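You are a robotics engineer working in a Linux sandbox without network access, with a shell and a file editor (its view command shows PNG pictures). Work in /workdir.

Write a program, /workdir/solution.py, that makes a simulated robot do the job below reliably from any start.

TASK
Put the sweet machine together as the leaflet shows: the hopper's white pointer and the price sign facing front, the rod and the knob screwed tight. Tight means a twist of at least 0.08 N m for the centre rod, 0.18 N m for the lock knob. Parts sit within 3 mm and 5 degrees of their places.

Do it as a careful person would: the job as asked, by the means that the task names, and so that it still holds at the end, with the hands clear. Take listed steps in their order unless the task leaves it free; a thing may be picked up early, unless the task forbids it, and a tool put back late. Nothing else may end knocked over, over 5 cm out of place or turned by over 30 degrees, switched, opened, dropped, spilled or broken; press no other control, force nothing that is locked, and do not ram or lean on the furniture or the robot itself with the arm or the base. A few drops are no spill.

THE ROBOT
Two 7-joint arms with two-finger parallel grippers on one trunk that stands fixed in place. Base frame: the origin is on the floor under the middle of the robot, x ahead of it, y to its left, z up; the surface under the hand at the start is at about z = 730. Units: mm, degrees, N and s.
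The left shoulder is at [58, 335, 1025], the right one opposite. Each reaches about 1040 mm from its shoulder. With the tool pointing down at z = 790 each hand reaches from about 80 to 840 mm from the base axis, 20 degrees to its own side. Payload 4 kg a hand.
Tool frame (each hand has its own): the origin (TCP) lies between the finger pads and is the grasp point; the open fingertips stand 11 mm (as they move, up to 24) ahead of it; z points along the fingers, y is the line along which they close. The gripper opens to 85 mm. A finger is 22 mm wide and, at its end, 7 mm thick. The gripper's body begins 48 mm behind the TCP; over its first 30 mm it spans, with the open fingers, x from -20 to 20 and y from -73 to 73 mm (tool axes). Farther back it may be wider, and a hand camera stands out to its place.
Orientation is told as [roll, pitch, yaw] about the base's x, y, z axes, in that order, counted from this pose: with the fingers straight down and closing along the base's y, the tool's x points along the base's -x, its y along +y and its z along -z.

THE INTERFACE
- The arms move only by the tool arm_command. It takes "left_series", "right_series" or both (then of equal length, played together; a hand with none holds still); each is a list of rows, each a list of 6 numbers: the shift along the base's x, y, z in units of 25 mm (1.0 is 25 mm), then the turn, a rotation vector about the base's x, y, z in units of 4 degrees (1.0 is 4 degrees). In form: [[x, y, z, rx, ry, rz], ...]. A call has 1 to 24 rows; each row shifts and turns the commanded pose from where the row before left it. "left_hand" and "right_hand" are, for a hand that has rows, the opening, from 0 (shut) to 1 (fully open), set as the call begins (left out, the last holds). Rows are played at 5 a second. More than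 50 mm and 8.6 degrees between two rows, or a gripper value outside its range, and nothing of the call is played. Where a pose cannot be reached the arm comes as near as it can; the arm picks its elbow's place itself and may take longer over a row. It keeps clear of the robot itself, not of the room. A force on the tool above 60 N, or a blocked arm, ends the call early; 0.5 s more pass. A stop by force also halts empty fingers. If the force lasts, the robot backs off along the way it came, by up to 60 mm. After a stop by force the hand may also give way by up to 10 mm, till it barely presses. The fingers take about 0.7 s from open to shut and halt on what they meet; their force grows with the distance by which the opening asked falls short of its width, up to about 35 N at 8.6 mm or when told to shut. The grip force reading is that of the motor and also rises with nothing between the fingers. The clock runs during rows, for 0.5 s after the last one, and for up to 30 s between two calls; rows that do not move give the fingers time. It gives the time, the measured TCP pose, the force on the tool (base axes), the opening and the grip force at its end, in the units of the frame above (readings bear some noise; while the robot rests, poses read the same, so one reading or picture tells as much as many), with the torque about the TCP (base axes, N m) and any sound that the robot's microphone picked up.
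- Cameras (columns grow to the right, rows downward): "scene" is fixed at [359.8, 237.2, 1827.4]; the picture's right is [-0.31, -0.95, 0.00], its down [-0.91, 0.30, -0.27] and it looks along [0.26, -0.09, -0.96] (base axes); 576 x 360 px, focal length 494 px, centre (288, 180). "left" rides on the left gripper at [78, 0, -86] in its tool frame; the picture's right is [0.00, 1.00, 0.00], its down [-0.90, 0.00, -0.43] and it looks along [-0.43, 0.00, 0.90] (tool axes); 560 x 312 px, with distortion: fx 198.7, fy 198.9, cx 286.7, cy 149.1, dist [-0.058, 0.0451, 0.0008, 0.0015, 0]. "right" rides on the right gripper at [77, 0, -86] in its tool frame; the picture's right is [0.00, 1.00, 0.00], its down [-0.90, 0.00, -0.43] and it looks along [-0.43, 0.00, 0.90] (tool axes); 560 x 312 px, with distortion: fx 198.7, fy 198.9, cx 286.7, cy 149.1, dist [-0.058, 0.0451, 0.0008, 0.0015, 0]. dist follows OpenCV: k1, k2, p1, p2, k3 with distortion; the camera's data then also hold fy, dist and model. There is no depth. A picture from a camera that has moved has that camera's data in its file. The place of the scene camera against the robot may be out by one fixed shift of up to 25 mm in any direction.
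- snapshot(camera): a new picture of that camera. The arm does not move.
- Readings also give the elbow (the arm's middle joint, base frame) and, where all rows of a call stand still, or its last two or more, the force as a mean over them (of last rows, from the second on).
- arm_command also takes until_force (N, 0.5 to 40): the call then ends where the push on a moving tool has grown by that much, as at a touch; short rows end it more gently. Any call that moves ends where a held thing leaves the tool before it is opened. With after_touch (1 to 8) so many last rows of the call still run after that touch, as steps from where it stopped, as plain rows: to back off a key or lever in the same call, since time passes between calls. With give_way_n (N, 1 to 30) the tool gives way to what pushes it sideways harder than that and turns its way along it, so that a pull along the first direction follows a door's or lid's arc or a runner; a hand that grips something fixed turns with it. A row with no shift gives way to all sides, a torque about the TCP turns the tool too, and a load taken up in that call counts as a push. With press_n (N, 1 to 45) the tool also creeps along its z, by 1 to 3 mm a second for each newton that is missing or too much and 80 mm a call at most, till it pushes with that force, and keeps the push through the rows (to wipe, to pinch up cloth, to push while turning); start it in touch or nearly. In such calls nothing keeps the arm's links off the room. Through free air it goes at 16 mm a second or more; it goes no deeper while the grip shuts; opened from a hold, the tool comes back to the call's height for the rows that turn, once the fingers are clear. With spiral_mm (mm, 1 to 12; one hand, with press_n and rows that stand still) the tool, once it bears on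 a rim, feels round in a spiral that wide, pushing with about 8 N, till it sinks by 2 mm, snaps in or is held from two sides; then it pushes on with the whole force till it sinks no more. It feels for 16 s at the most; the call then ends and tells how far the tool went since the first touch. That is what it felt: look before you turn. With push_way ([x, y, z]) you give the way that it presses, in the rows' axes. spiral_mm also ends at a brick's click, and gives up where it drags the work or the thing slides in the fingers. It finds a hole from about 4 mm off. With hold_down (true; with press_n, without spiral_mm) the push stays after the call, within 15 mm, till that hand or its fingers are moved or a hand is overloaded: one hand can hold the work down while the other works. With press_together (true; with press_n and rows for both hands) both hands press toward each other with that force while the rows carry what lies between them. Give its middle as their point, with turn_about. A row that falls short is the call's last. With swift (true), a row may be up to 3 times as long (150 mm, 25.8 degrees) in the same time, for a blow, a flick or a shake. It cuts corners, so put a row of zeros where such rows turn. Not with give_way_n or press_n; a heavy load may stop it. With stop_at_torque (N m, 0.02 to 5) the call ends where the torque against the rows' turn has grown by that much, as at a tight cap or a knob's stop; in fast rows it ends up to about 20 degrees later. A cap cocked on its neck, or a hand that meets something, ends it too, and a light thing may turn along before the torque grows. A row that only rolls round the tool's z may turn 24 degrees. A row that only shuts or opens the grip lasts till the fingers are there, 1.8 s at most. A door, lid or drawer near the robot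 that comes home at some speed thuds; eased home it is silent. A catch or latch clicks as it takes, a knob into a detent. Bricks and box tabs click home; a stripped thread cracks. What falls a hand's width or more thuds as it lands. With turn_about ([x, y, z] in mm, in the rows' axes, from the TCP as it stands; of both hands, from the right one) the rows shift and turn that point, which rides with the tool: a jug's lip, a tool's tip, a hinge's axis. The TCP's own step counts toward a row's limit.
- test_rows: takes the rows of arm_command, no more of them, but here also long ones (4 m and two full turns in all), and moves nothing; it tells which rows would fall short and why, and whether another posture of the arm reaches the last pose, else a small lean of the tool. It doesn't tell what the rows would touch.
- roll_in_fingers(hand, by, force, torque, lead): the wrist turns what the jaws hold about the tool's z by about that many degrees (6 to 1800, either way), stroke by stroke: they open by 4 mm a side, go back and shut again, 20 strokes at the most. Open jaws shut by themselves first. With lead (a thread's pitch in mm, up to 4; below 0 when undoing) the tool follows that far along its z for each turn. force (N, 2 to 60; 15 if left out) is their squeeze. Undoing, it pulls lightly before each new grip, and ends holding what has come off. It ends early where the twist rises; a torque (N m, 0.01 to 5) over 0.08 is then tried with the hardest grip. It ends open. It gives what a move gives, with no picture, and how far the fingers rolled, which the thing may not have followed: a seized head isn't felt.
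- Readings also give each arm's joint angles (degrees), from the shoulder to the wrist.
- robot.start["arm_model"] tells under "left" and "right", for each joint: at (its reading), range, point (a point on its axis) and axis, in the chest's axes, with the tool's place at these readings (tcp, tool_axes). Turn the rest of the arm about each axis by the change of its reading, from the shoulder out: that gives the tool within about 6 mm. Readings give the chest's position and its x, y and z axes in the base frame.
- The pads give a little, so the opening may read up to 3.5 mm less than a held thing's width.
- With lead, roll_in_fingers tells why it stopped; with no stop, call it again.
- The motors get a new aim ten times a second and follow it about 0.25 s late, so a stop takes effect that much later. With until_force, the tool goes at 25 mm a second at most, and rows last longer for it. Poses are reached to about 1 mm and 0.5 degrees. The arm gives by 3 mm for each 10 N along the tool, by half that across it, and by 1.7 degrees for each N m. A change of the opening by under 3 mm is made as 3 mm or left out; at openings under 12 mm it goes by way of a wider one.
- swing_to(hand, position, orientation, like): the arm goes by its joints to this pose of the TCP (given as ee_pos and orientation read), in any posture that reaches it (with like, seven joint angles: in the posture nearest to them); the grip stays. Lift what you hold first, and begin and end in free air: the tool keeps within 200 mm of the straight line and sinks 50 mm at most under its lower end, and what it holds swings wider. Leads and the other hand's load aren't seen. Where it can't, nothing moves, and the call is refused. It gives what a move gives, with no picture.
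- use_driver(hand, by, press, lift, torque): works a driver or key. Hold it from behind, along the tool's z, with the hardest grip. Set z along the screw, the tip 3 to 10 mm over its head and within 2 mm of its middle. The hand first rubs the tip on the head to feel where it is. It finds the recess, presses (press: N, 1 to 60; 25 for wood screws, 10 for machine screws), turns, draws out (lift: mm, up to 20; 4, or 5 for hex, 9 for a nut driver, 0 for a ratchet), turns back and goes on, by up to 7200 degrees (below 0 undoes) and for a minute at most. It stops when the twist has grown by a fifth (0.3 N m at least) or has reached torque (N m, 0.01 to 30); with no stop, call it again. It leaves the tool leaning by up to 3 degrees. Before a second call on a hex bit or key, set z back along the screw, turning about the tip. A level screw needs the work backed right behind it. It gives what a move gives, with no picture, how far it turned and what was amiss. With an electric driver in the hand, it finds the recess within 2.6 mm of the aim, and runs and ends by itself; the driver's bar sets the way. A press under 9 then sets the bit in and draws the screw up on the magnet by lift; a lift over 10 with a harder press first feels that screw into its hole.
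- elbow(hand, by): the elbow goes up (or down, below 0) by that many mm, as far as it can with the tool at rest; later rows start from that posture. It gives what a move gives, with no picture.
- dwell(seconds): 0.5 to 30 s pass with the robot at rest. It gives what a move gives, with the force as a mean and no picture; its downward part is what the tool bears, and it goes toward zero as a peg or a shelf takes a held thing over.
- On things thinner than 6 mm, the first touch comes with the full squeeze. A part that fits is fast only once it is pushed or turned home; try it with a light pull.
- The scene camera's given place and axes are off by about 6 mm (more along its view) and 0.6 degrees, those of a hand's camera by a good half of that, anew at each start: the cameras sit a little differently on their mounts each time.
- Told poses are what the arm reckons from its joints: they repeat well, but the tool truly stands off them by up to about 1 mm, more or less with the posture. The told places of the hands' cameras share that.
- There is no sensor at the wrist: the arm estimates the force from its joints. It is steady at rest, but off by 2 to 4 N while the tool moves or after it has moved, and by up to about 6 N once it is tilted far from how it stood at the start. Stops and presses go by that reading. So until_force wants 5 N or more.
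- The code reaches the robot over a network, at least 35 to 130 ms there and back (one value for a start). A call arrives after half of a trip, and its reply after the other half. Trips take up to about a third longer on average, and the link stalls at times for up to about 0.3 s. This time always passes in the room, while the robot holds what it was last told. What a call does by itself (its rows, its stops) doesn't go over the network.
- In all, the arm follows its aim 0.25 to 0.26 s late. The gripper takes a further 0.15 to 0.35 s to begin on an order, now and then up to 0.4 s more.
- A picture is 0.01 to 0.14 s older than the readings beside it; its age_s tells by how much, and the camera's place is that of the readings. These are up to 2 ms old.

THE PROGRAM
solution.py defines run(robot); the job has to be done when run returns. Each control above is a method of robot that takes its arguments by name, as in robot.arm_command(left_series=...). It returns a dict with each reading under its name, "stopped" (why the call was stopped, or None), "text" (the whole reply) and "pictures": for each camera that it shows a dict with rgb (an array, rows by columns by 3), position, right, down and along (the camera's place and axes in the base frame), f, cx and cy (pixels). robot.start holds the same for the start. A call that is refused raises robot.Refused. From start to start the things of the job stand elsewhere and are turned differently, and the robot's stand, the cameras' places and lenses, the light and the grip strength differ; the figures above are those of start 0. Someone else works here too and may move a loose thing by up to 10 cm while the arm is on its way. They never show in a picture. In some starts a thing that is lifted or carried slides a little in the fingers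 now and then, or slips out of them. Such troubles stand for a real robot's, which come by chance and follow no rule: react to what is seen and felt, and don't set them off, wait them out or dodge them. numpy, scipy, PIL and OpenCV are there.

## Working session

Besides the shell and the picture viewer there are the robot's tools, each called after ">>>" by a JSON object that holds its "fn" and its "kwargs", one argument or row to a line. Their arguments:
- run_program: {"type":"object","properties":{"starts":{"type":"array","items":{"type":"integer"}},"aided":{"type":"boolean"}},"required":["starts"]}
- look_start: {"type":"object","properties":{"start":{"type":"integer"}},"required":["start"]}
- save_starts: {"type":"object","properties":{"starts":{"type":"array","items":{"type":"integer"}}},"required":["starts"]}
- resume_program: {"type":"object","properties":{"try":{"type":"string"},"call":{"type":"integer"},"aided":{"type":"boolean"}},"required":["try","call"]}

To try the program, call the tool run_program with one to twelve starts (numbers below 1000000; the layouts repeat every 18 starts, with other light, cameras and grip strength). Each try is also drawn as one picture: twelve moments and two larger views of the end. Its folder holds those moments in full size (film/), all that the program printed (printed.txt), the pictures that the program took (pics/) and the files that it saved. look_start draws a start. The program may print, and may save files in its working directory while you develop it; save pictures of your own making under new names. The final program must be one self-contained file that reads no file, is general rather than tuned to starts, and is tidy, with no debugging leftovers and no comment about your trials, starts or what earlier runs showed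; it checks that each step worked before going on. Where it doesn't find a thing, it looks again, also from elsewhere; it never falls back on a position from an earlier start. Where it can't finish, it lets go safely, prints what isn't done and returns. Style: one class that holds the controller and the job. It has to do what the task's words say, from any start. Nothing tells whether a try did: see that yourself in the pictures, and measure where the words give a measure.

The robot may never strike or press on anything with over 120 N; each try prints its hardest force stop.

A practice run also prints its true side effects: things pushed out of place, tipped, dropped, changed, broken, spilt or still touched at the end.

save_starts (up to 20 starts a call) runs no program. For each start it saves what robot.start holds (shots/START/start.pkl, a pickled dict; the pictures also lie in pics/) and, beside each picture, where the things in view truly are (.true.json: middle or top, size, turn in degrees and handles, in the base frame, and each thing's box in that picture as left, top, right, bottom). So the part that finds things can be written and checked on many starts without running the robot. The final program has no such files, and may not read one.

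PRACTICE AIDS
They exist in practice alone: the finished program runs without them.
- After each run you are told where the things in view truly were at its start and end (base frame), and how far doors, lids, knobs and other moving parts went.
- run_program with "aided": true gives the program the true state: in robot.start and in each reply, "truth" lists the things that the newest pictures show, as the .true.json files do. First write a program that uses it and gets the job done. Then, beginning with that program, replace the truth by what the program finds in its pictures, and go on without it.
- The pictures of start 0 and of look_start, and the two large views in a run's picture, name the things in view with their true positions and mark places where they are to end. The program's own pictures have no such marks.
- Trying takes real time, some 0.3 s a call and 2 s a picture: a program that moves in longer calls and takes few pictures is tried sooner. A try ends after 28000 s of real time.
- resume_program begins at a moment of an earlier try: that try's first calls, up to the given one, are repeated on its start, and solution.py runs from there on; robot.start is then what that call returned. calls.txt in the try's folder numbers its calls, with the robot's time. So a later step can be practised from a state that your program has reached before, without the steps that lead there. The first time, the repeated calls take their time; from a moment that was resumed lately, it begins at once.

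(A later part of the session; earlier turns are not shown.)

View /workdir/tmp/sc0.png

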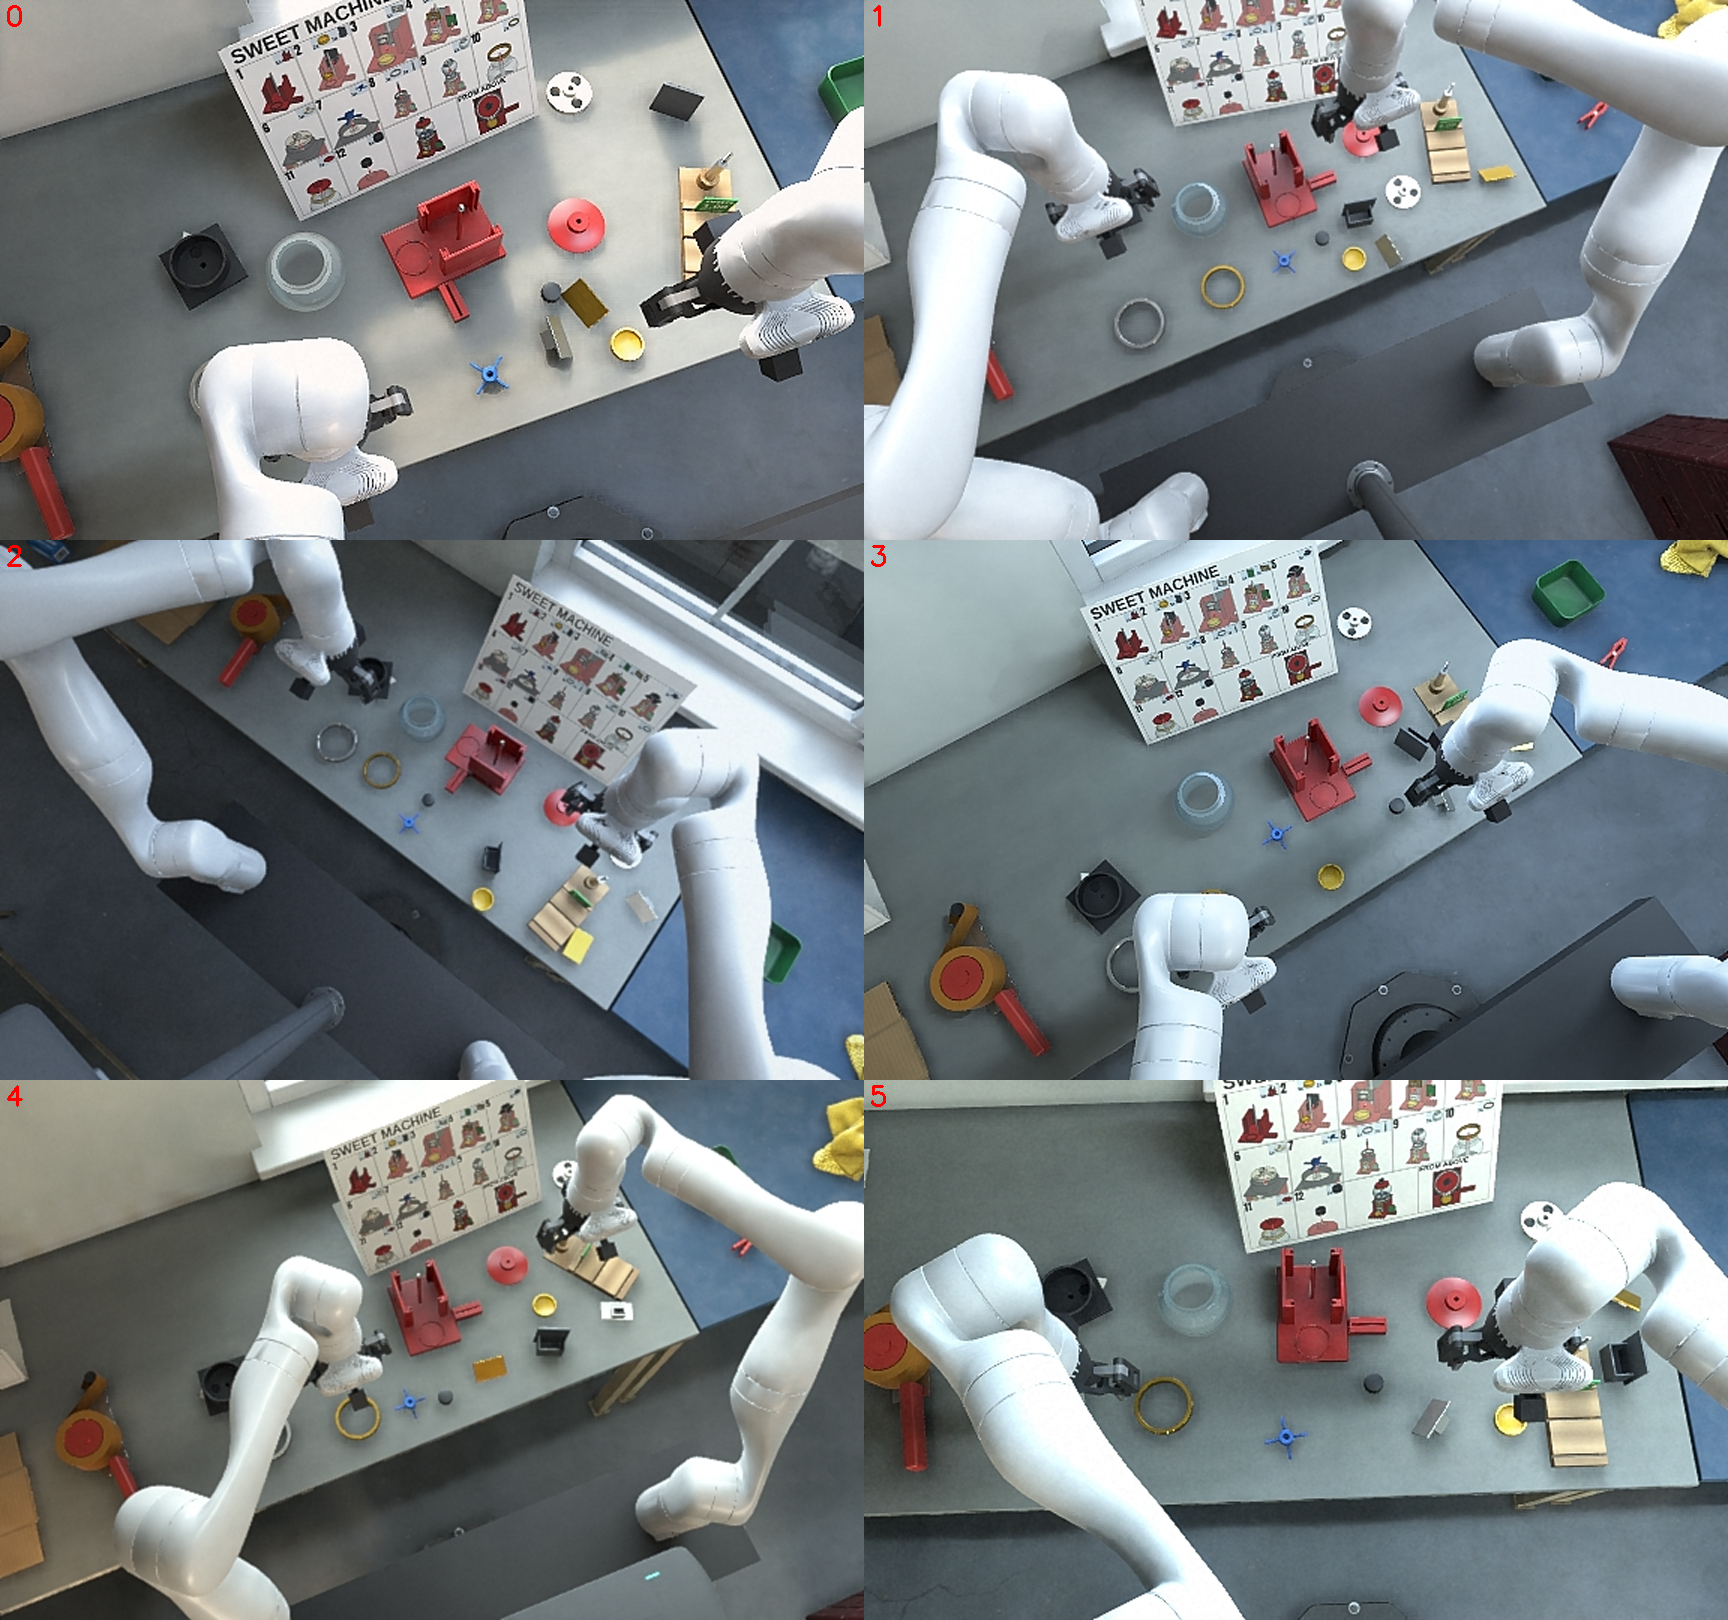

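View /workdir/tmp/sc1.png

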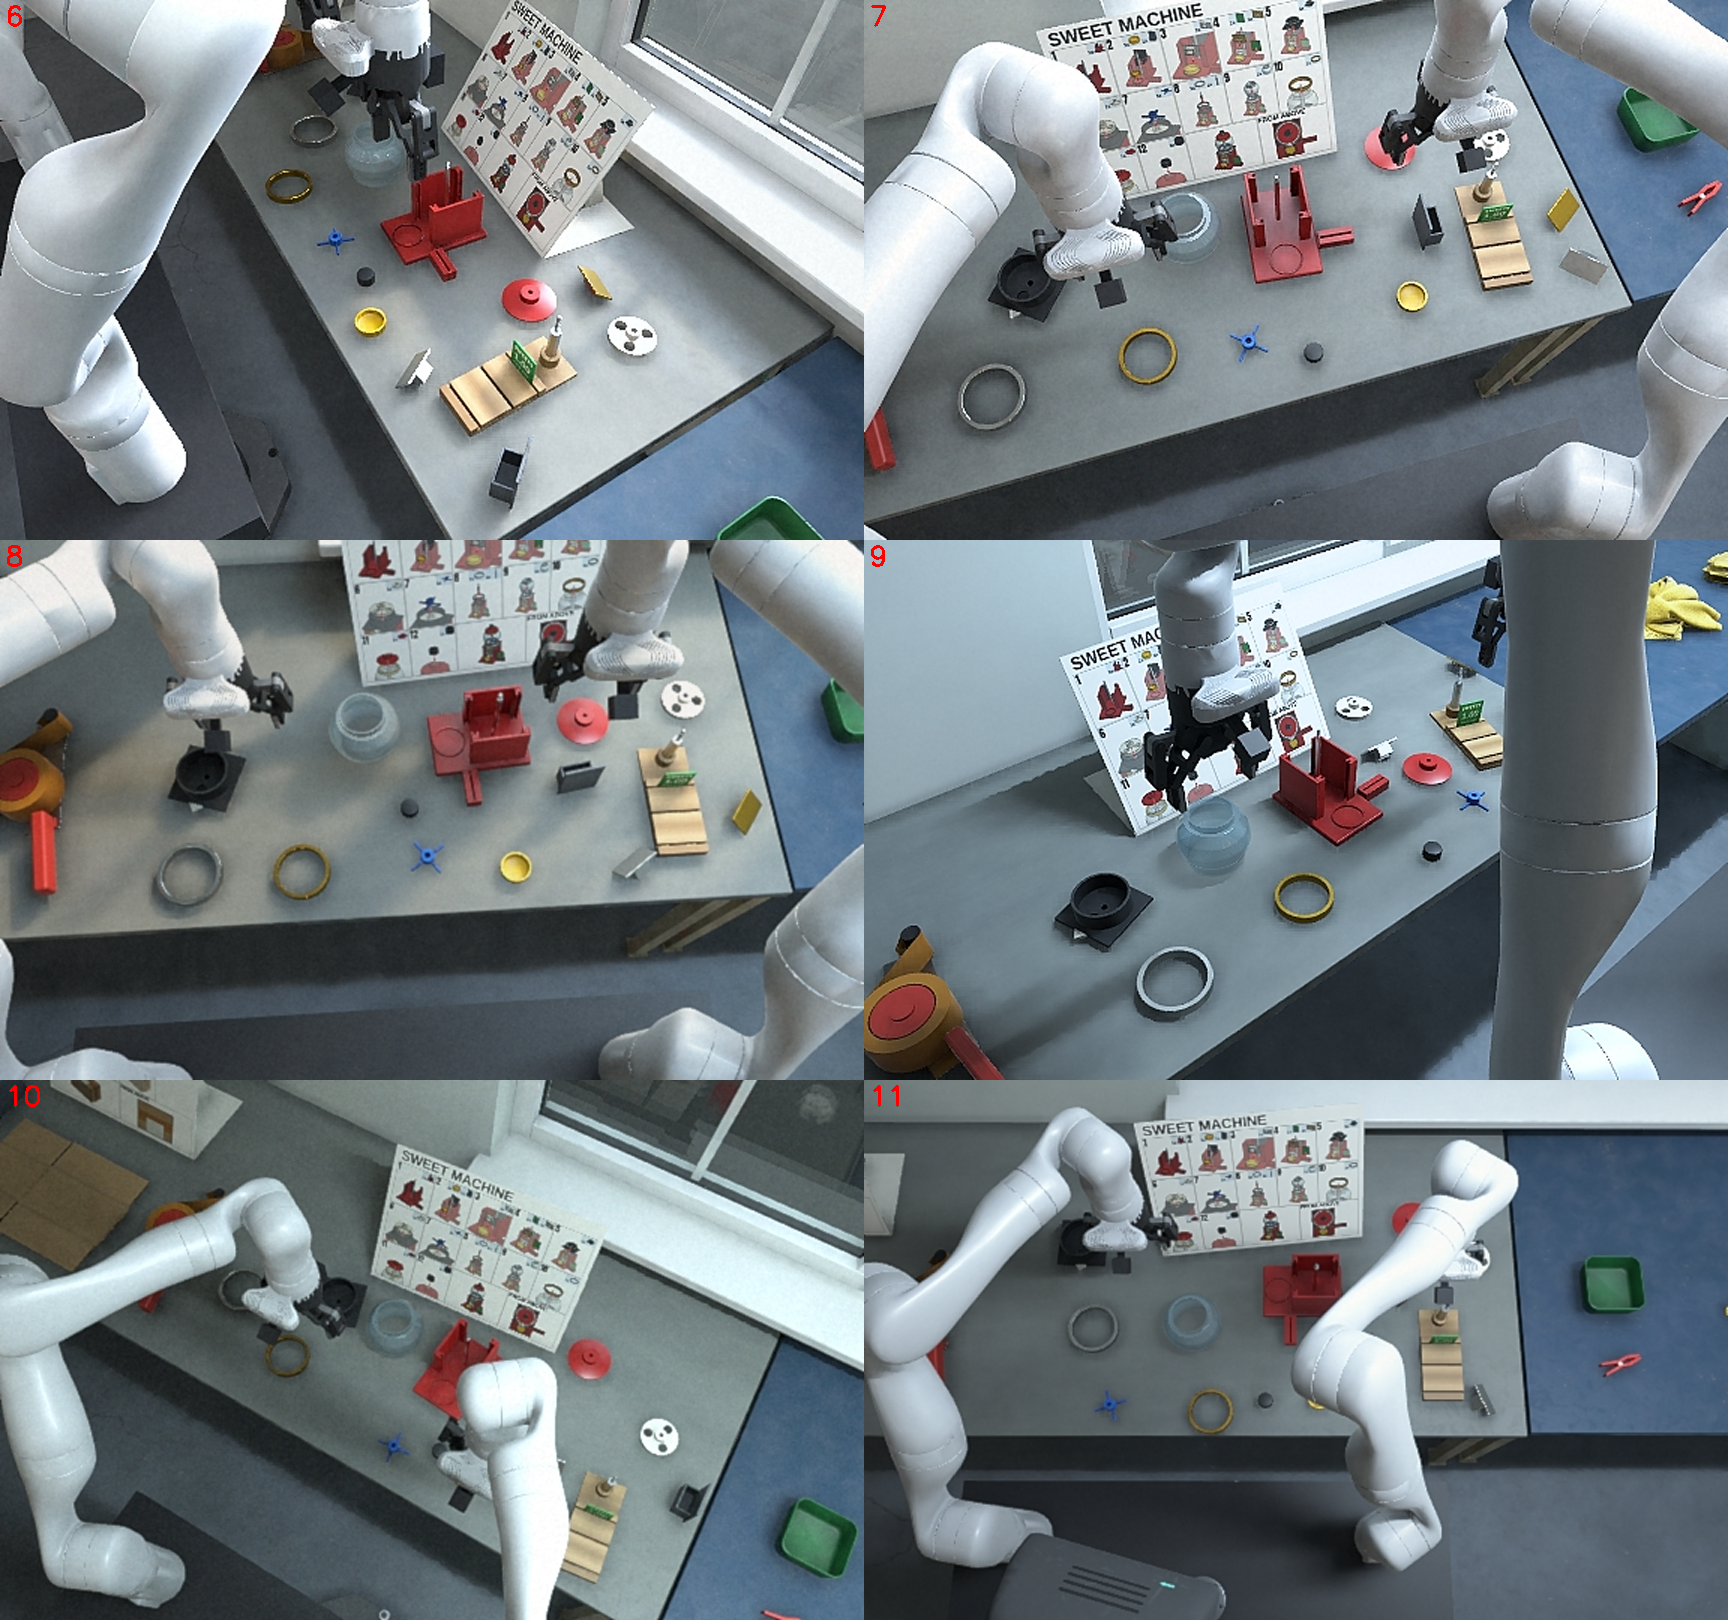

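View /workdir/tmp/sc2.png

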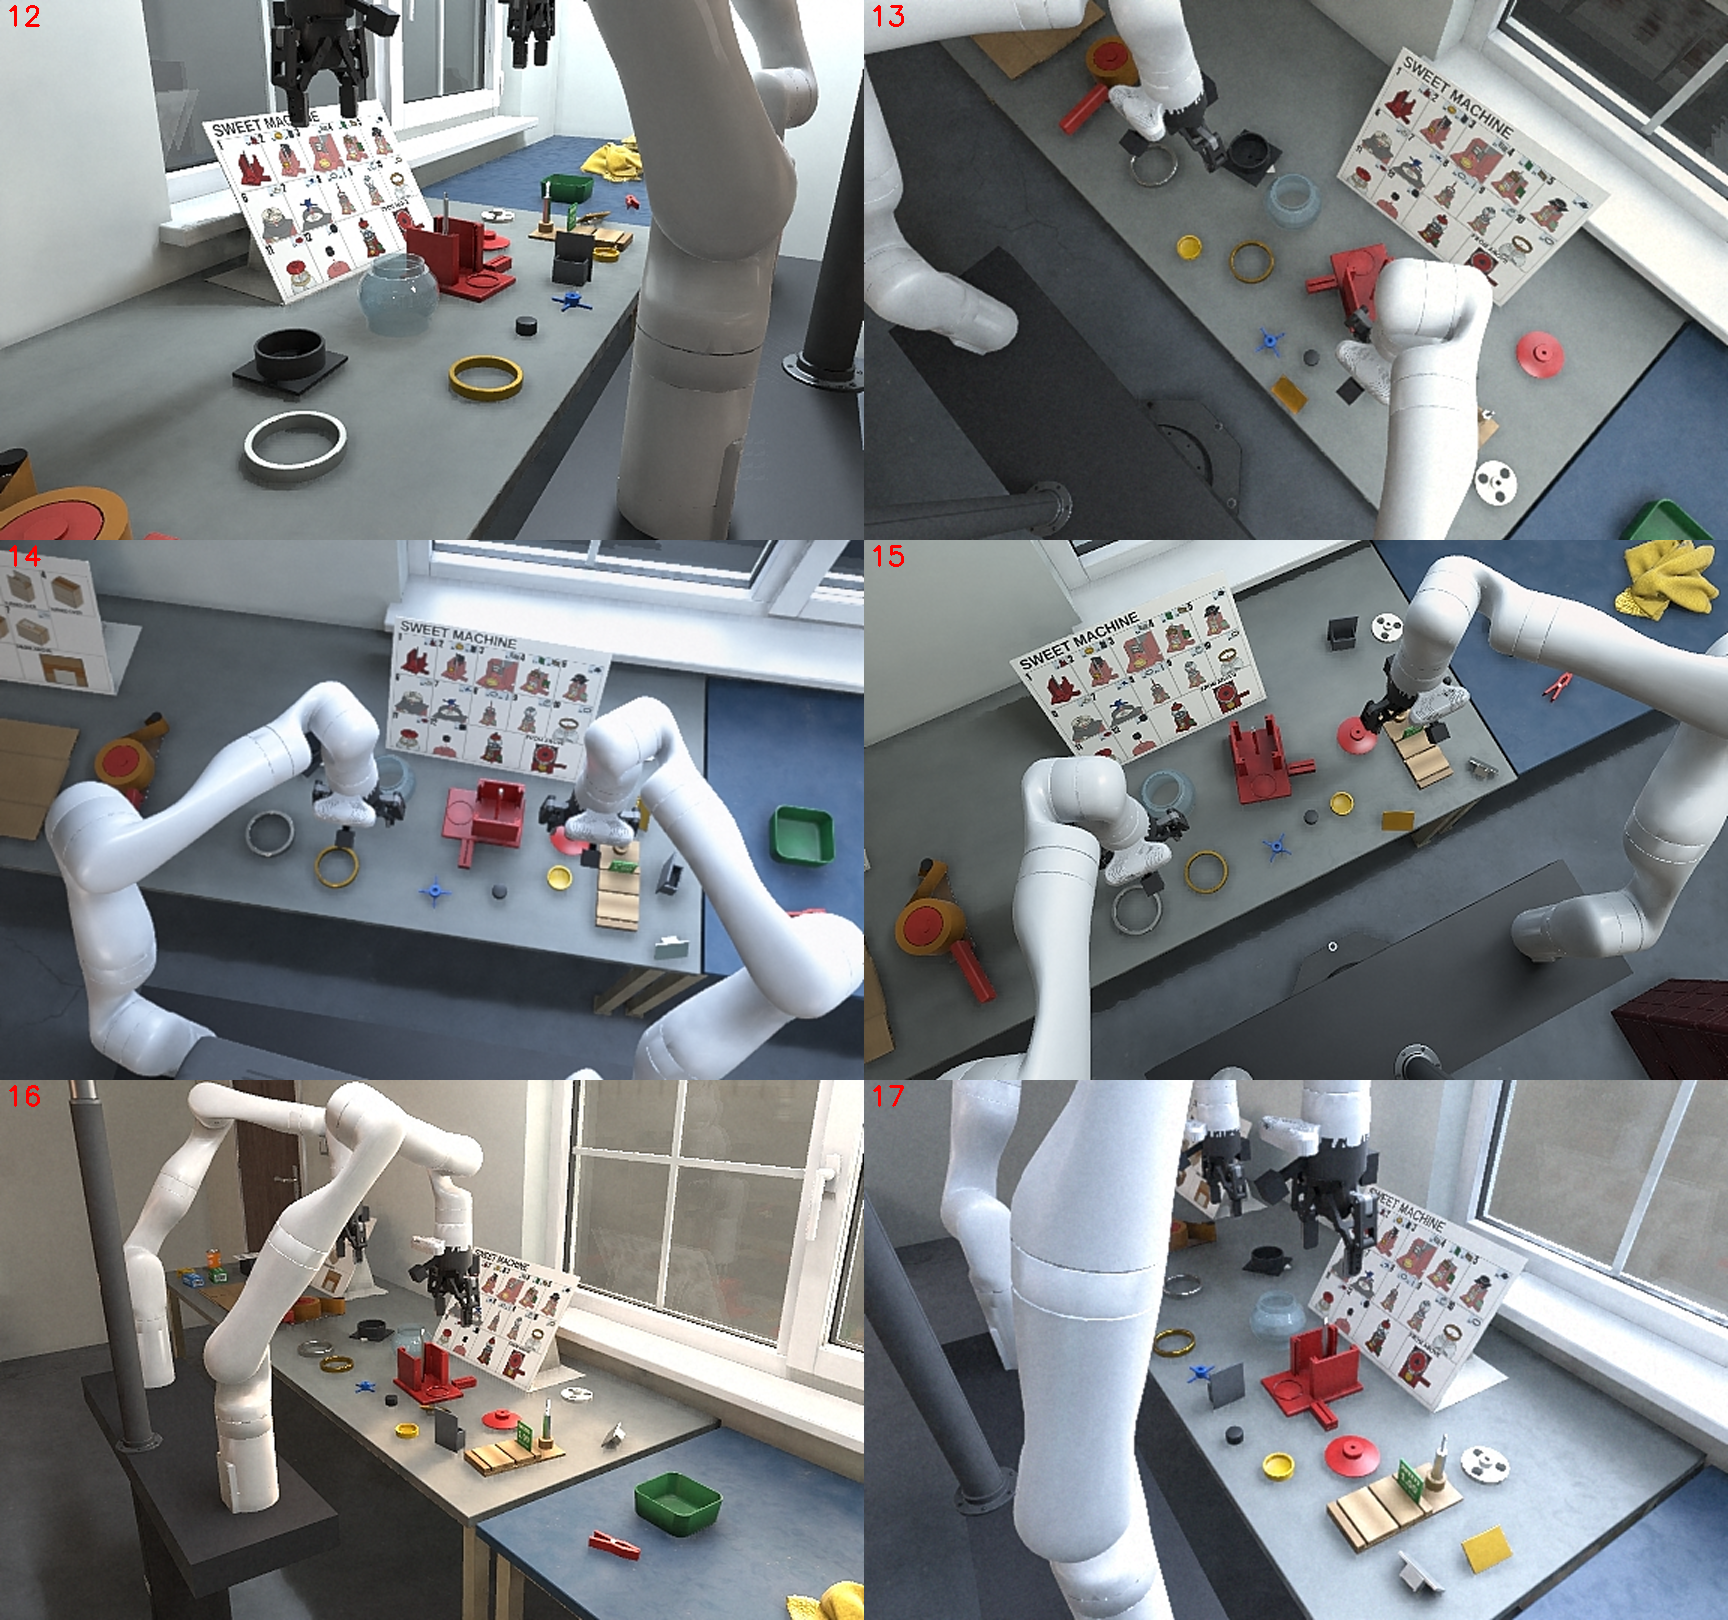

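```bash
cd /workdir; cat > tmp/t.py <<'E'
import json,collections
T=collections.defaultdict(dict)
keys=set()
for s in range(18):
    for c in ['scene','left','right']:
        for t in json.load(open(f'shots/{s}/pics/000_{c}.true.json'))['things']:
            T[t['name']][s]=t; keys|=set(t)
print(keys)
for n in T:
    print(n, set(tuple(t['size']) for t in T[n].values()))
    print('  '+'; '.join(f"{s}:{int(t['centre'][0])},{int(t['centre'][1])},{int(t['centre'][2])} y{int(t['yaw'])}"+(f" T{t['tilt']}" if t['tilt'] else '') for s,t in sorted(T[n].items())))
E
python3 tmp/t.py
```

```text
{'size', 'name', 'box', 'centre', 'tilt', 'foot_top_z', 'yaw'}
sweet machine base {(172.0, 162.0, 150.0)}
  0:665,99,805 y-173; 1:564,-105,805 y-91; 2:572,54,805 y-178; 3:703,-71,805 y-94; 4:603,-96,805 y-94; 5:692,57,805 y-91; 6:603,-158,805 y-94; 7:573,-149,805 y-96; 8:565,-161,805 y-176; 9:654,31,805 y-86; 10:666,25,805 y-95; 11:522,-187,805 y-180; 12:471,-114,805 y-98; 13:605,-92,805 y149; 14:577,-129,805 y180; 15:616,-21,805 y-105; 16:629,-80,805 y-6; 17:491,-75,805 y-94
coin box {(65.0, 33.0, 81.0)}
  0:800,-325,770 y51; 1:432,-198,770 y-102; 2:413,-96,770 y-150; 3:652,-246,770 y20; 4:439,-276,770 y-114; 5:591,-378,770 y-179; 6:452,-576,770 y-142; 7:516,-355,770 y-4; 8:511,-311,770 y99; 9:616,-405,770 y133; 10:655,-439,770 y180; 11:406,-309,770 y-174; 12:313,-180,770 y-177; 13:520,-250,770 y-26; 14:529,-511,770 y-13; 15:811,-290,770 y-107; 16:481,-345,770 y100; 17:342,12,770 y-177
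catch dish {(48.0, 48.0, 14.0)}
  0:462,-103,737 y47; 1:356,-153,737 y78; 2:331,-134,737 y87; 3:512,37,737 y-11; 4:526,-305,737 y-84; 5:510,-207,737 y-117; 6:414,-260,737 y-57; 7:410,-291,737 y176; 8:367,-198,737 y-97; 9:463,-278,737 y-122; 10:497,-57,737 y108; 11:328,-220,737 y-144; 12:291,-324,737 y154; 13:434,196,737 y-103; 14:499,-296,737 y22; 15:468,-111,737 y-67; 16:433,-250,737 y14; 17:337,-187,737 y129
chute plate {(65.0, 26.0, 38.0)}
  0:505,-3,739 y178 T38; 1:343,-233,739 y5 T38; 2:535,-425,739 y68 T38; 3:532,-231,739 y168 T38; 4:460,-442,743 y66 T90; 5:510,-92,739 y-36 T38; 6:432,-380,739 y32 T38; 7:388,-579,739 y45 T38; 8:355,-388,739 y-55 T38; 9:699,-110,739 y-95 T38; 10:599,-180,739 y101 T38; 11:319,-539,739 y-158 T38; 12:695,-330,739 y153 T38; 13:648,-337,739 y-117 T38; 14:394,-517,739 y105 T38; 15:402,-414,739 y-144 T38; 16:769,-525,739 y32 T38; 17:391,-443,739 y-86 T38
coin plate {(65.0, 17.0, 42.0)}
  0:541,-70,739 y-162 T126; 1:403,-507,739 y78 T126; 2:375,-355,738 y-175 T90; 3:549,-449,739 y141 T126; 4:444,-145,739 y-96 T126; 5:700,-403,739 y59 T126; 6:764,-376,739 y77 T126; 7:488,-582,739 y-55 T126; 8:438,-578,739 y-37 T126; 9:811,-456,739 y3 T126; 10:500,-152,739 y19 T126; 11:556,-382,739 y-145 T126; 12:374,-541,739 y52 T126; 13:382,-152,739 y-88 T126; 14:665,-449,739 y-8 T126; 15:385,-200,739 y-116 T126; 16:533,-207,739 y130 T126; 17:498,-461,739 y-6 T126
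price sign {(50.0, 3.0, 62.0)}
  0:611,-301,768 y-112; 1:538,-448,768 y-107; 2:454,-298,768 y-97; 3:678,-357,768 y-92; 4:592,-426,768 y-56; 5:551,-302,768 y-90; 6:559,-458,768 y-89; 7:499,-459,768 y-96; 8:487,-465,768 y-90; 9:652,-294,768 y-108; 10:549,-303,768 y-83; 11:437,-465,768 y-90; 12:387,-415,768 y-90; 13:537,-415,768 y-90; 14:529,-412,768 y-89; 15:537,-315,768 y-90; 16:576,-462,768 y-97; 17:468,-339,768 y-94
hopper {(100.0, 114.0, 41.0)}
  0:788,460,750 y103; 1:654,263,750 y0; 2:605,401,750 y31; 3:712,421,750 y105; 4:609,364,750 y178; 5:735,463,750 y27; 6:725,346,750 y-44; 7:592,295,750 y-127; 8:544,298,750 y-108; 9:675,469,750 y-157; 10:678,346,750 y-73; 11:649,272,750 y-92; 12:515,280,750 y2; 13:661,256,750 y12; 14:704,264,750 y-33; 15:668,440,750 y-148; 16:676,342,750 y-56; 17:669,417,750 y38
dosing wheel {(72.0, 72.0, 22.0)}
  0:874,-175,741 y-170; 1:448,-309,741 y-117; 2:614,-330,741 y-132; 3:945,-298,741 y12; 4:789,-487,741 y100; 5:838,-300,741 y93; 6:750,-486,741 y96; 7:646,-515,741 y156; 8:652,-519,741 y139; 9:841,-170,741 y93; 10:750,-348,741 y-22; 11:624,-542,741 y-109; 12:573,-476,741 y-25; 13:532,-511,741 y-2; 14:828,-450,741 y173; 15:797,-400,741 y135; 16:866,-313,741 y-159; 17:615,-356,741 y-50
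stirrer {(66.0, 66.0, 16.0)}
  0:486,104,738 y128; 1:408,-19,738 y-69; 2:368,104,738 y-97; 3:636,81,738 y1; 4:437,30,738 y-90; 5:494,134,738 y10; 6:443,-64,738 y72; 7:409,-22,738 y-130; 8:393,-61,738 y37; 9:508,-147,738 y-86; 10:477,89,738 y-84; 11:312,194,738 y110; 12:279,-85,738 y84; 13:420,-55,738 y78; 14:433,-54,738 y5; 15:444,53,738 y-50; 16:478,15,738 y14; 17:332,99,738 y17
large ring {(100.0, 100.0, 16.0)}
  0:589,474,738 y-148; 1:403,296,738 y179; 2:419,366,738 y-173; 3:566,427,738 y-8; 4:480,317,738 y92; 5:557,488,738 y-80; 6:539,255,738 y-3; 7:431,372,738 y-126; 8:386,313,738 y-164; 9:509,443,738 y-157; 10:609,537,738 y-13; 11:470,237,738 y-166; 12:405,411,738 y2; 13:501,390,738 y-133; 14:502,300,738 y45; 15:452,361,738 y-89; 16:492,323,738 y-104; 17:432,430,738 y16
globe {(118.0, 118.0, 95.0)}
  0:710,311,777 y10; 1:565,98,777 y-139; 2:578,227,777 y-78; 3:758,167,777 y-89; 4:734,138,777 y75; 5:708,267,777 y-78; 6:595,75,777 y118; 7:609,28,777 y-83; 8:609,31,777 y74; 9:676,272,777 y-80; 10:680,206,777 y-91; 11:471,32,777 y89; 12:475,101,777 y-69; 13:640,111,777 y-89; 14:637,76,777 y88; 15:632,211,777 y-77; 16:675,114,777 y-93; 17:523,128,777 y46
small ring {(88.0, 88.0, 14.0)}
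  0:549,319,737 y-121; 1:406,116,737 y94; 2:430,234,737 y-115; 3:571,261,737 y145; 4:448,137,737 y-10; 5:550,320,737 y2; 6:427,113,737 y-144; 7:430,134,737 y-74; 8:380,138,737 y18; 9:516,219,737 y125; 10:531,372,737 y-67; 11:299,-6,737 y88; 12:296,195,737 y19; 13:503,88,737 y-82; 14:454,151,737 y-31; 15:461,205,737 y-172; 16:487,187,737 y-64; 17:325,220,737 y7
domed lid {(88.0, 88.0, 27.0)}
  0:659,-102,743 y-94; 1:595,-282,743 y-101; 2:614,-159,743 y55; 3:755,-239,743 y-91; 4:640,-271,743 y-98; 5:701,-140,743 y95; 6:656,-348,743 y4; 7:683,-346,743 y-72; 8:621,-340,743 y-120; 9:614,-144,743 y8; 10:830,-161,743 y-91; 11:708,-421,743 y106; 12:514,-292,743 y-45; 13:767,-424,743 y-135; 14:597,-311,743 y90; 15:591,-213,743 y91; 16:633,-322,743 y149; 17:449,-230,743 y-87
centre rod {(16.0, 14.0, 105.0)}
  0:660,-321,789 y-112; 1:589,-464,789 y-107; 2:507,-304,789 y-97; 3:731,-359,789 y-92; 4:636,-396,789 y-56; 5:604,-302,789 y-90; 6:612,-457,789 y-89; 7:552,-465,789 y-96; 8:540,-465,789 y-90; 9:702,-310,789 y-108; 10:602,-297,789 y-83; 11:490,-465,789 y-90; 12:440,-415,789 y-90; 13:590,-415,789 y-90; 14:582,-412,789 y-89; 15:590,-315,789 y-90; 16:629,-468,789 y-97; 17:521,-343,789 y-94
lock knob {(30.0, 30.0, 20.0)}
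  0:571,-26,740 y-78; 1:422,-111,740 y-73; 2:439,101,740 y84; 3:562,-148,740 y12; 4:421,-40,740 y65; 5:573,-3,740 y141; 6:449,-173,740 y-149; 7:364,-114,740 y-136; 8:476,-36,740 y-66; 9:462,3,740 y-122; 10:512,8,740 y-91; 11:321,-113,740 y73; 12:305,41,740 y-3; 13:454,-131,740 y76; 14:453,-181,740 y-171; 15:469,-39,740 y138; 16:484,-99,740 y42; 17:309,-91,740 y25
parts block {(80.0, 190.0, 27.0)}
  0:593,-293,743 y-112; 1:519,-442,743 y-107; 2:434,-295,743 y-97; 3:658,-356,743 y-92; 4:575,-437,743 y-56; 5:531,-302,743 y-90; 6:539,-458,743 y-89; 7:480,-457,743 y-96; 8:467,-465,743 y-90; 9:633,-287,743 y-108; 10:529,-306,743 y-83; 11:417,-465,743 y-90; 12:367,-415,743 y-90; 13:517,-415,743 y-90; 14:509,-413,743 y-89; 15:517,-315,743 y-90; 16:557,-460,743 y-97; 17:448,-338,743 y-94
```

```bash
cd /workdir; cat > tmp/l.py <<'E'
import pickle, cv2, numpy as np, json
from scipy.optimize import least_squares
def ray(p,u,v):
    d=p['along']+p['right']*(u-p['cx'])/p['f']+p['down']*(v-p['cy'])/p['f']; return d/np.linalg.norm(d)
for s,pts in [(3,[(1147-864,744-540),(1337-864,673-540),(1080-864,608-540),(1312-864,530-540)]),(15,[(1085-864,775-540),(1267-864,697-540),(1010-864,661-540),(1224-864,573-540)]),(11,[(1168-864,1257-1080),(1362-864,1236-1080),(1134-864,1123-1080),(1363-864,1103-1080)])]:
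    p=pickle.load(open(f'shots/{s}/start.pkl','rb'))['pictures']['scene']
    R=[ray(p,u/1.5,v/1.5) for u,v in pts]
    P=[p['position']+r*(733-p['position'][2])/r[2] for r in R[:2]]
    w=np.linalg.norm(P[0]-P[1])
    f=lambda z:[p['position']+r*(z-p['position'][2])/r[2] for r in R[2:]]
    z=least_squares(lambda z:np.linalg.norm(f(z[0])[0]-f(z[0])[1])-w,[900]).x[0]
    print(s,np.round(P),w,np.round(f(z)))
E
python3 tmp/l.py
```

```text
3 [[ 920.  212.  733.]
 [ 851. -203.  733.]] 420.34313073180397 [[1077.  186.  986.]
 [1003. -228.  986.]]
15 [[755. 354. 733.]
 [745. -78. 733.]] 432.1674112666298 [[916. 354. 960.]
 [912. -78. 960.]]
11 [[ 623.   89.  733.]
 [ 671. -324.  733.]] 416.0849602589521 [[ 762.  109. 1019.]
 [ 803. -305. 1019.]]
```

```bash
cd /workdir; mkdir -p dev; cat > dev/lib0.py <<'E'
import numpy as np, pickle, os, time
from scipy.spatial.transform import Rotation as Rot
R0 = np.diag([-1.0, 1.0, -1.0])
def rpy2R(o): return Rot.from_euler('xyz', o, degrees=True).as_matrix() @ R0
def R2rpy(R): return Rot.from_matrix(R @ R0.T).as_euler('xyz', degrees=True)
def unit(v): v=np.asarray(v,float); return v/np.linalg.norm(v)
CAMP=np.array([77.5,0,-86.]); 
CAMR=np.array([[0,1,0],[-0.903,0,-0.43],[-0.43,0,0.903]]).T
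class C:
    def __init__(s, robot):
        s.r=robot; s.last=robot.start; s.n=0; s.shots=[]
    def pose(s,h):
        return np.array(s.last[h+'_ee_pos'],float), rpy2R(s.last[h+'_orientation'])
    def cmd(s,**k):
        s.last=s.r.arm_command(**k)
        if s.last['stopped']: print('STOP',s.last['stopped'])
        return s.last
    def move(s,h,p,R=None,step=40,astep=8,grip=None,**k):
        p0,R_=s.pose(h)
        R=R_ if R is None else R
        d=np.asarray(p,float)-p0; rv=np.degrees(Rot.from_matrix(R@R_.T).as_rotvec())
        n=max(1,int(np.ceil(max(np.linalg.norm(d)/step,np.linalg.norm(rv)/astep))))
        row=list(d/n/25)+list(rv/n/4)
        while n>0:
            m=min(n,24); n-=m
            a={h+'_series':[row]*m}; a.update(k)
            if grip is not None: a[h+'_hand']=grip
            s.cmd(**a)
            if s.last['stopped']: break
        q,Q=s.pose(h)
        e=np.linalg.norm(q-p); ea=np.degrees(Rot.from_matrix(R@Q.T).magnitude())
        if e>2 or ea>1: print('short',h,np.round(p),np.round(q),round(ea,1))
        return s.last
    def snap(s,cam,tag=''):
        r=s.r.snapshot(camera=cam)
        pic=dict(r['pictures'][cam]); pic['cam']=cam; pic['tag']=tag; pic['truth']=r.get('truth')
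        pic['state']={k:v for k,v in s.last.items() if k not in('pictures','text','truth','arm_model')}
        s.shots.append(pic); pickle.dump(s.shots,open('shots.pkl','wb'))
        return pic
    def campose(s,campos,along,right):
        a=unit(along); r=unit(np.asarray(right,float)-a*np.dot(a,right)); d=np.cross(a,r)
        R=np.array([r,d,a]).T@CAMR.T
        R=Rot.from_matrix(R).as_matrix()
        return np.asarray(campos,float)-R@CAMP,R
E
cat > dev/e1.py <<'E'
def run(robot):
    c=C(robot)
    print(os.getcwd(), os.listdir('.'), os.path.exists('/workdir/dev/lib0.py'))
    up=unit([164,0,237.]); n=np.array([-up[2],0,up[0]])
    c.move('right',[450,-400,1050])
    first=True
    for v,ys in [(235,[290,215,140,65,-10]),(150,[-10,65,140,215,290]),(65,[290,215,140,65,-10])]:
        for y in ys:
            t=np.array([752,y,733])+up*v
            al=unit([0.62,0,-0.78])
            cam=t-al*150
            p,R=c.campose(cam,al,[0,1,0])
            # keep the finger tips off the leaflet
            tip=p+R[:,2]*25
            clr=np.dot(tip-np.array([752,0,733]),n)
            if clr<20: p=p+n*(20-clr)
            if v<100: p=p+np.array([0,0,max(0,905-p[2])])
            r=c.move('left',p,R,grip=1.0)
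            if first: print(r['text'], r.keys()); first=False
            pic=c.snap('left',f'{v}_{y}')
    print(pic['truth'])
E
cat dev/lib0.py dev/e1.py > solution.py
```

```text
(no output)
```

>>> {"fn": "run_program", "kwargs": {
  "starts": [15],
  "aided": true
}}

```text
start 15: the program ran to its end; ended at 25 s after 31 calls; force stops 0; side effects: none; picture: runs/003_start15/film.png
truly, at the start (base frame, mm): sweet machine base middle [616.0, -21.0, 805.0], turned -105.0 degrees; coin box middle [811.0, -290.0, 770.0], turned -107.0 degrees; catch dish middle [468.0, -111.0, 737.0], turned -67.0 degrees; chute plate middle [402.0, -414.0, 739.0], turned -144.0 degrees; coin plate middle [385.0, -200.0, 739.0], turned -116.0 degrees; price sign middle [537.0, -315.0, 768.0], turned -90.0 degrees; hopper middle [668.0, 440.0, 750.0], turned -148.0 degrees; dosing wheel middle [797.0, -400.0, 741.0], turned 135.0 degrees; stirrer middle [444.0, 53.0, 738.0], turned -50.0 degrees; large ring middle [452.0, 361.0, 738.0], turned -89.0 degrees; globe middle [632.0, 211.0, 777.0], turned -77.0 degrees; small ring middle [461.0, 205.0, 737.0], turned -172.0 degrees; domed lid middle [591.0, -213.0, 743.0], turned 91.0 degrees; centre rod middle [590.0, -315.0, 789.0], turned -90.0 degrees; lock knob middle [469.0, -39.0, 740.0], turned 138.0 degrees; parts block middle [517.0, -315.0, 743.0], turned -90.0 degrees
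truly, at the end (base frame, mm): sweet machine base middle [616.0, -21.0, 805.0], turned -105.0 degrees; coin box middle [811.0, -290.0, 770.0], turned -107.0 degrees; catch dish middle [468.0, -111.0, 737.0], turned -67.0 degrees; chute plate middle [402.0, -414.0, 739.0], turned -144.0 degrees; coin plate middle [385.0, -200.0, 739.0], turned -116.0 degrees; price sign middle [537.0, -315.0, 768.0], turned -90.0 degrees; hopper middle [668.0, 440.0, 750.0], turned -148.0 degrees; dosing wheel middle [797.0, -400.0, 741.0], turned 135.0 degrees; stirrer middle [444.0, 53.0, 738.0], turned -50.0 degrees; large ring middle [452.0, 361.0, 738.0], turned -89.0 degrees; globe middle [632.0, 211.0, 777.0], turned -77.0 degrees; small ring middle [461.0, 205.0, 737.0], turned -172.0 degrees; domed lid middle [591.0, -213.0, 743.0], turned 91.0 degrees; centre rod middle [590.0, -315.0, 789.0], turned -90.0 degrees; lock knob middle [469.0, -39.0, 740.0], turned 138.0 degrees; leaflet middle [854.0, 138.0, 863.0], turned -89.0 degrees
 left [878. -10. 983.] [806. 262. 985.] 1.3
short left [830. -10. 914.] [808. 217. 972.] 0.8
short left [830.  65. 914.] [810. 187. 959.] 0.3
short left [830. 140. 914.] [815. 172. 944.] 0.5
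short left [782. -10. 905.] [780.  37. 904.] 0.2
[{'name': 'sweet machine base', 'centre': [616.0, -21.0, 805.0], 'size': [172.0, 162.0, 150.0], 'yaw': -105.0, 'tilt': 0, 'foot_top_z': [730.0, 880.0]}, {'name': 'coin box', 'centre': [811.0, -290.0, 770.0], 'size': [65.0, 33.0, 81.0], 'yaw': -107.0, 'tilt': 0, 'foot_top_z': [730.0, 811.0]}, {'name': 'catch dish', 'centre': [468.0, -111.0, 737.0], 'size': [48.0, 48.0, 14.0], 'yaw': -67.0, 'tilt': 0, 'foot_top_z': [730.0, 744.0]}, {'name': 'chute plate', 'centre': [402.0, -414.0, 739.0], 'size': [65.0, 26.0, 38.0], 'yaw': -144.0, 'tilt': 38, 'foot_top_z': [716.0, 762.0]}, {'name': 'coin plate', 'centre': [385.0, -200.0, 739.0], 'size': [65.0, 17.0, 42.0], 'yaw': -116.0, 'tilt': 126, 'foot_top_z': [719.0, 758.0]}, {'name': 'price sign', 'centre': [537.0, -315.0, 768.0], 'size': [50.0, 3.0, 62.0], 'yaw': -90.0, 'tilt': 0, 'foot_top_z': [737.0, 799.0]}, {'name': 'hopper', 'centre': [668.0, 440.0, 750.0], 'size': [100.0, 114.0, 41.0], 'yaw': -148.0, 'tilt': 0, 'foot_top_z': [730.0, 771.0]}, {'name': 'dosing wheel', 'centre': [797.0, -400.0, 741.0], 'size': [72.0, 72.0, 22.0], 'yaw': 135.0, 'tilt': 0, 'foot_top_z': [730.0, 752.0]}, {'name': 'stirrer', 'centre': [444.0, 53.0, 738.0], 'size': [66.0, 66.0, 16.0], 'yaw': -50.0, 'tilt': 0, 'foot_top_z': [730.0, 746.0]}, {'name': 'large ring', 'centre': [452.0, 361.0, 738.0], 'size': [100.0, 100.0, 16.0], 'yaw': -89.0, 'tilt': 0, 'foot_top_z': [730.0, 746.0]}, {'name': 'globe', 'centre': [632.0, 211.0, 777.0], 'size': [118.0, 118.0, 95.0], 'yaw': -77.0, 'tilt': 0, 'foot_top_z': [730.0, 825.0]}, {'name': 'small ring', 'centre': [461.0, 205.0, 737.0], 'size': [88.0, 88.0, 14.0], 'yaw': -172.0, 'tilt': 0, 'foot_top_z': [730.0, 744.0]}, {'name': 'domed lid', 'centre': [591.0, -213.0, 743.0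], 'size': [88.0, 88.0, 27.0], 'yaw': 91.0, 'tilt': 0, 'foot_top_z': [730.0, 757.0]}, {'name': 'centre rod', 'centre': [590.0, -315.0, 789.0], 'size': [16.0, 14.0, 105.0], 'yaw': -90.0, 'tilt': 0, 'foot_top_z': [737.0, 842.0]}, {'name': 'lock knob', 'centre': [469.0, -39.0, 740.0], 'size': [30.0, 30.0, 20.0], 'yaw': 138.0, 'tilt': 0, 'foot_top_z': [730.0, 750.0]}, {'name': 'leaflet', 'centre': [854.0, 138.0, 863.0], 'size': [420.0, 193.0, 265.0], 'yaw': -89.0, 'tilt': 0, 'foot_top_z': [730.0, 995.0]}]
```

```bash
cd /workdir; ls -R runs/003_start15 | head -80; head -c 2500 runs/003_start15/printed.txt; head -20 runs/003_start15/calls.txt | cut -c1-300
```

```text
runs/003_start15:
calls.txt
film
film.png
pics
printed.txt
shots.pkl
solution.py

runs/003_start15/film:
00_0s.png
01_0s.png
02_6s.png
03_6s.png
04_11s.png
05_11s.png
06_16s.png
07_16s.png
08_22s.png
09_22s.png
10_25s.png
11_25s.png

runs/003_start15/pics:
000_left.json
000_left.png
000_right.json
000_right.png
000_scene.json
000_scene.png
003_left.json
003_left.png
006_left.json
006_left.png
008_left.json
008_left.png
010_left.json
010_left.png
013_left.json
013_left.png
015_left.json
015_left.png
017_left.json
017_left.png
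020_left.json
020_left.png
022_left.json
022_left.png
024_left.json
024_left.png
026_left.json
026_left.png
028_left.json
028_left.png
031_left.json
031_left.png
033_left.json
033_left.png
035_left.json
035_left.png
/workdir/runs/003_start15 ['.link', 'solution.py', 'printed.txt', 'pics'] True
short left [878. 290. 983.] [801. 283. 987.] 2.4
t: 4.7
left_ee_pos: [800.8, 283.1, 987.2]
left_orientation: [0.0, -10.6, 0.1]
left_contact_force: [1.1, 0.4, -3.3]
left_moment: [-0.03, -0.11, -0.08]
left_opening: 85.2
left_grasp_force: 0.0
left_joint angles: [3.7, 68.7, -24.1, 1.1, 24.8, 99.7, 175.9]
left_elbow: [451.0, 309.9, 1180.0]
left hand out of reach, approached as far as the arm can: row 9 (row 9: joint 4, 7 at its end (1 is at the shoulder); short by 38.0 mm and 1.0 degrees)
right_ee_pos: [450.0, -399.8, 1050.3]
right_orientation: [0.0, 0.0, 0.0]
right_contact_force: [1.9, 0.7, 2.0]
right_moment: [-0.11, 0.27, -0.08]
right_opening: 85.2
right_grasp_force: 0.1
right_joint angles: [-52.2, 21.8, -59.3, 90.1, 19.0, 79.0, 171.0]
right_elbow: [145.9, -453.9, 1418.0]
left joints allow a turn about the tool's z of: [0.0, -350.0]
chest position: [0.1, -0.0, 1025.0]
chest axes: [[1.0, 0.0, 0.0], [0.0, 1.0, 0.0], [0.0, 0.0, 1.0]] dict_keys(['stopped', 'text', 't', 'left_ee_pos', 'left_orientation', 'left_contact_force', 'left_moment', 'left_opening', 'left_grasp_force', 'left_joint angles', 'left_elbow', 'left hand out of reach, approached as far as the arm can', 'right_ee_pos', 'right_orientation', 'right_contact_force', 'right_moment', 'right_opening', 'right_grasp_force', 'right_joint angles', 'right_elbow', "left joints allow a turn about the tool's z of", 'chest position', 'chest axes', 'truth', 'pictures'])
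short left [878. 215. 983.] [803. 281. 986.] 2.1
short left [878. 140. 983.] [804. 275. 985.] 1.8
short left [878.  65. 983.] [804. 274. 985.] 1.7
short left [878. -10. 983.] [806. 262. 985.] 1.3
short left [830. -10. 914.] [808. 217. 972.] 0.8
short left [830.  65. 914.] [810. 187. 959.] 0.3
short left [830. 140. 914.] [815. 172. 944.] 0.5
short left [782. -10. 905.] [780.  37. 904.] 0.2
[{'name': 'sweet machine base', 'centre': [616.0, -21.0, 805.0], 'size': [172.0, 162.0, 150.0], 'yaw': -105.0, 'tilt': 0, 'foot_top_z': [730.0, 880.0]}, {'name': 'coin box', 'centre': [811.0, -290.0, 770.0], 'size': [65.0, 33.0, 81.0], 'yaw': -107.0, 'tilt': 0, 'foot_top_z': [730.0, 811.0]}, {'name': 'catch dish', 'centre': [468.0, -111.0, 737.0], 'size': [48.0, 48.0, 14.0], 'yaw': -67.0, 'tilt': 0, 'foot_top_z': [730.0, 744.0]}, {'name': 'chute plate', 'centre': [402.0, -414.0, 739.0], 'size': [65.0, 26.0, 38.0], 'yaw': -144.0, 'tilt': 38, 'foot_top_z': [716.0, 762.0]}, {'name': 'coin p1 1.6 s arm_command
2 4.7 s arm_command
3 4.8 s snapshot
4 5.6 s arm_command
5 5.7 s snapshot
6 7.4 s arm_command
7 7.6 s snapshot
8 8.4 s arm_command
9 8.5 s snapshot
10 10.7 s arm_command
11 10.8 s snapshot
12 12.6 s arm_command
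13 12.7 s snapshot
14 14.3 s arm_command
15 14.5 s snapshot
16 16.0 s arm_command
17 16.1 s snapshot
18 17.0 s arm_command
19 17.1 s snapshot
20 18.3 s arm_command
```

View /workdir/runs/003_start15/film.png

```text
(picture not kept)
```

```bash
cd /workdir; cat > dev/mont.py <<'E'
import sys,pickle,cv2,numpy as np
def mont(ims,cols,path,scale=1):
    ims=[cv2.resize(i,None,fx=scale,fy=scale,interpolation=cv2.INTER_CUBIC) if scale!=1 else i for i in ims]
    h=max(i.shape[0] for i in ims); w=max(i.shape[1] for i in ims)
    rows=(len(ims)+cols-1)//cols
    out=np.zeros((rows*h,cols*w,3),np.uint8)
    for k,i in enumerate(ims): out[k//cols*h:k//cols*h+i.shape[0],k%cols*w:k%cols*w+i.shape[1]]=i
    cv2.imwrite(path,out)
if __name__=='__main__':
    S=pickle.load(open(sys.argv[1]+'/shots.pkl','rb'))
    idx=eval(sys.argv[2]) if len(sys.argv)>2 else range(len(S))
    cols=int(sys.argv[3]) if len(sys.argv)>3 else 3
    sc=float(sys.argv[4]) if len(sys.argv)>4 else 1
    flip=len(sys.argv)>5
    ims=[]
    for i in idx:
        im=S[i]['rgb'][:,:,::-1].copy()
        if flip: im=im[::-1,::-1].copy()
        im=cv2.resize(im,None,fx=sc,fy=sc,interpolation=cv2.INTER_CUBIC)
        cv2.putText(im,f"{i} {S[i]['tag']}",(4,16),0,0.55,(255,0,255),2); ims.append(im)
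    mont(ims,cols,'tmp/m.png')
E
python3 dev/mont.py runs/003_start15 "range(15)" 3 1 f
```

```text
(no output)
```

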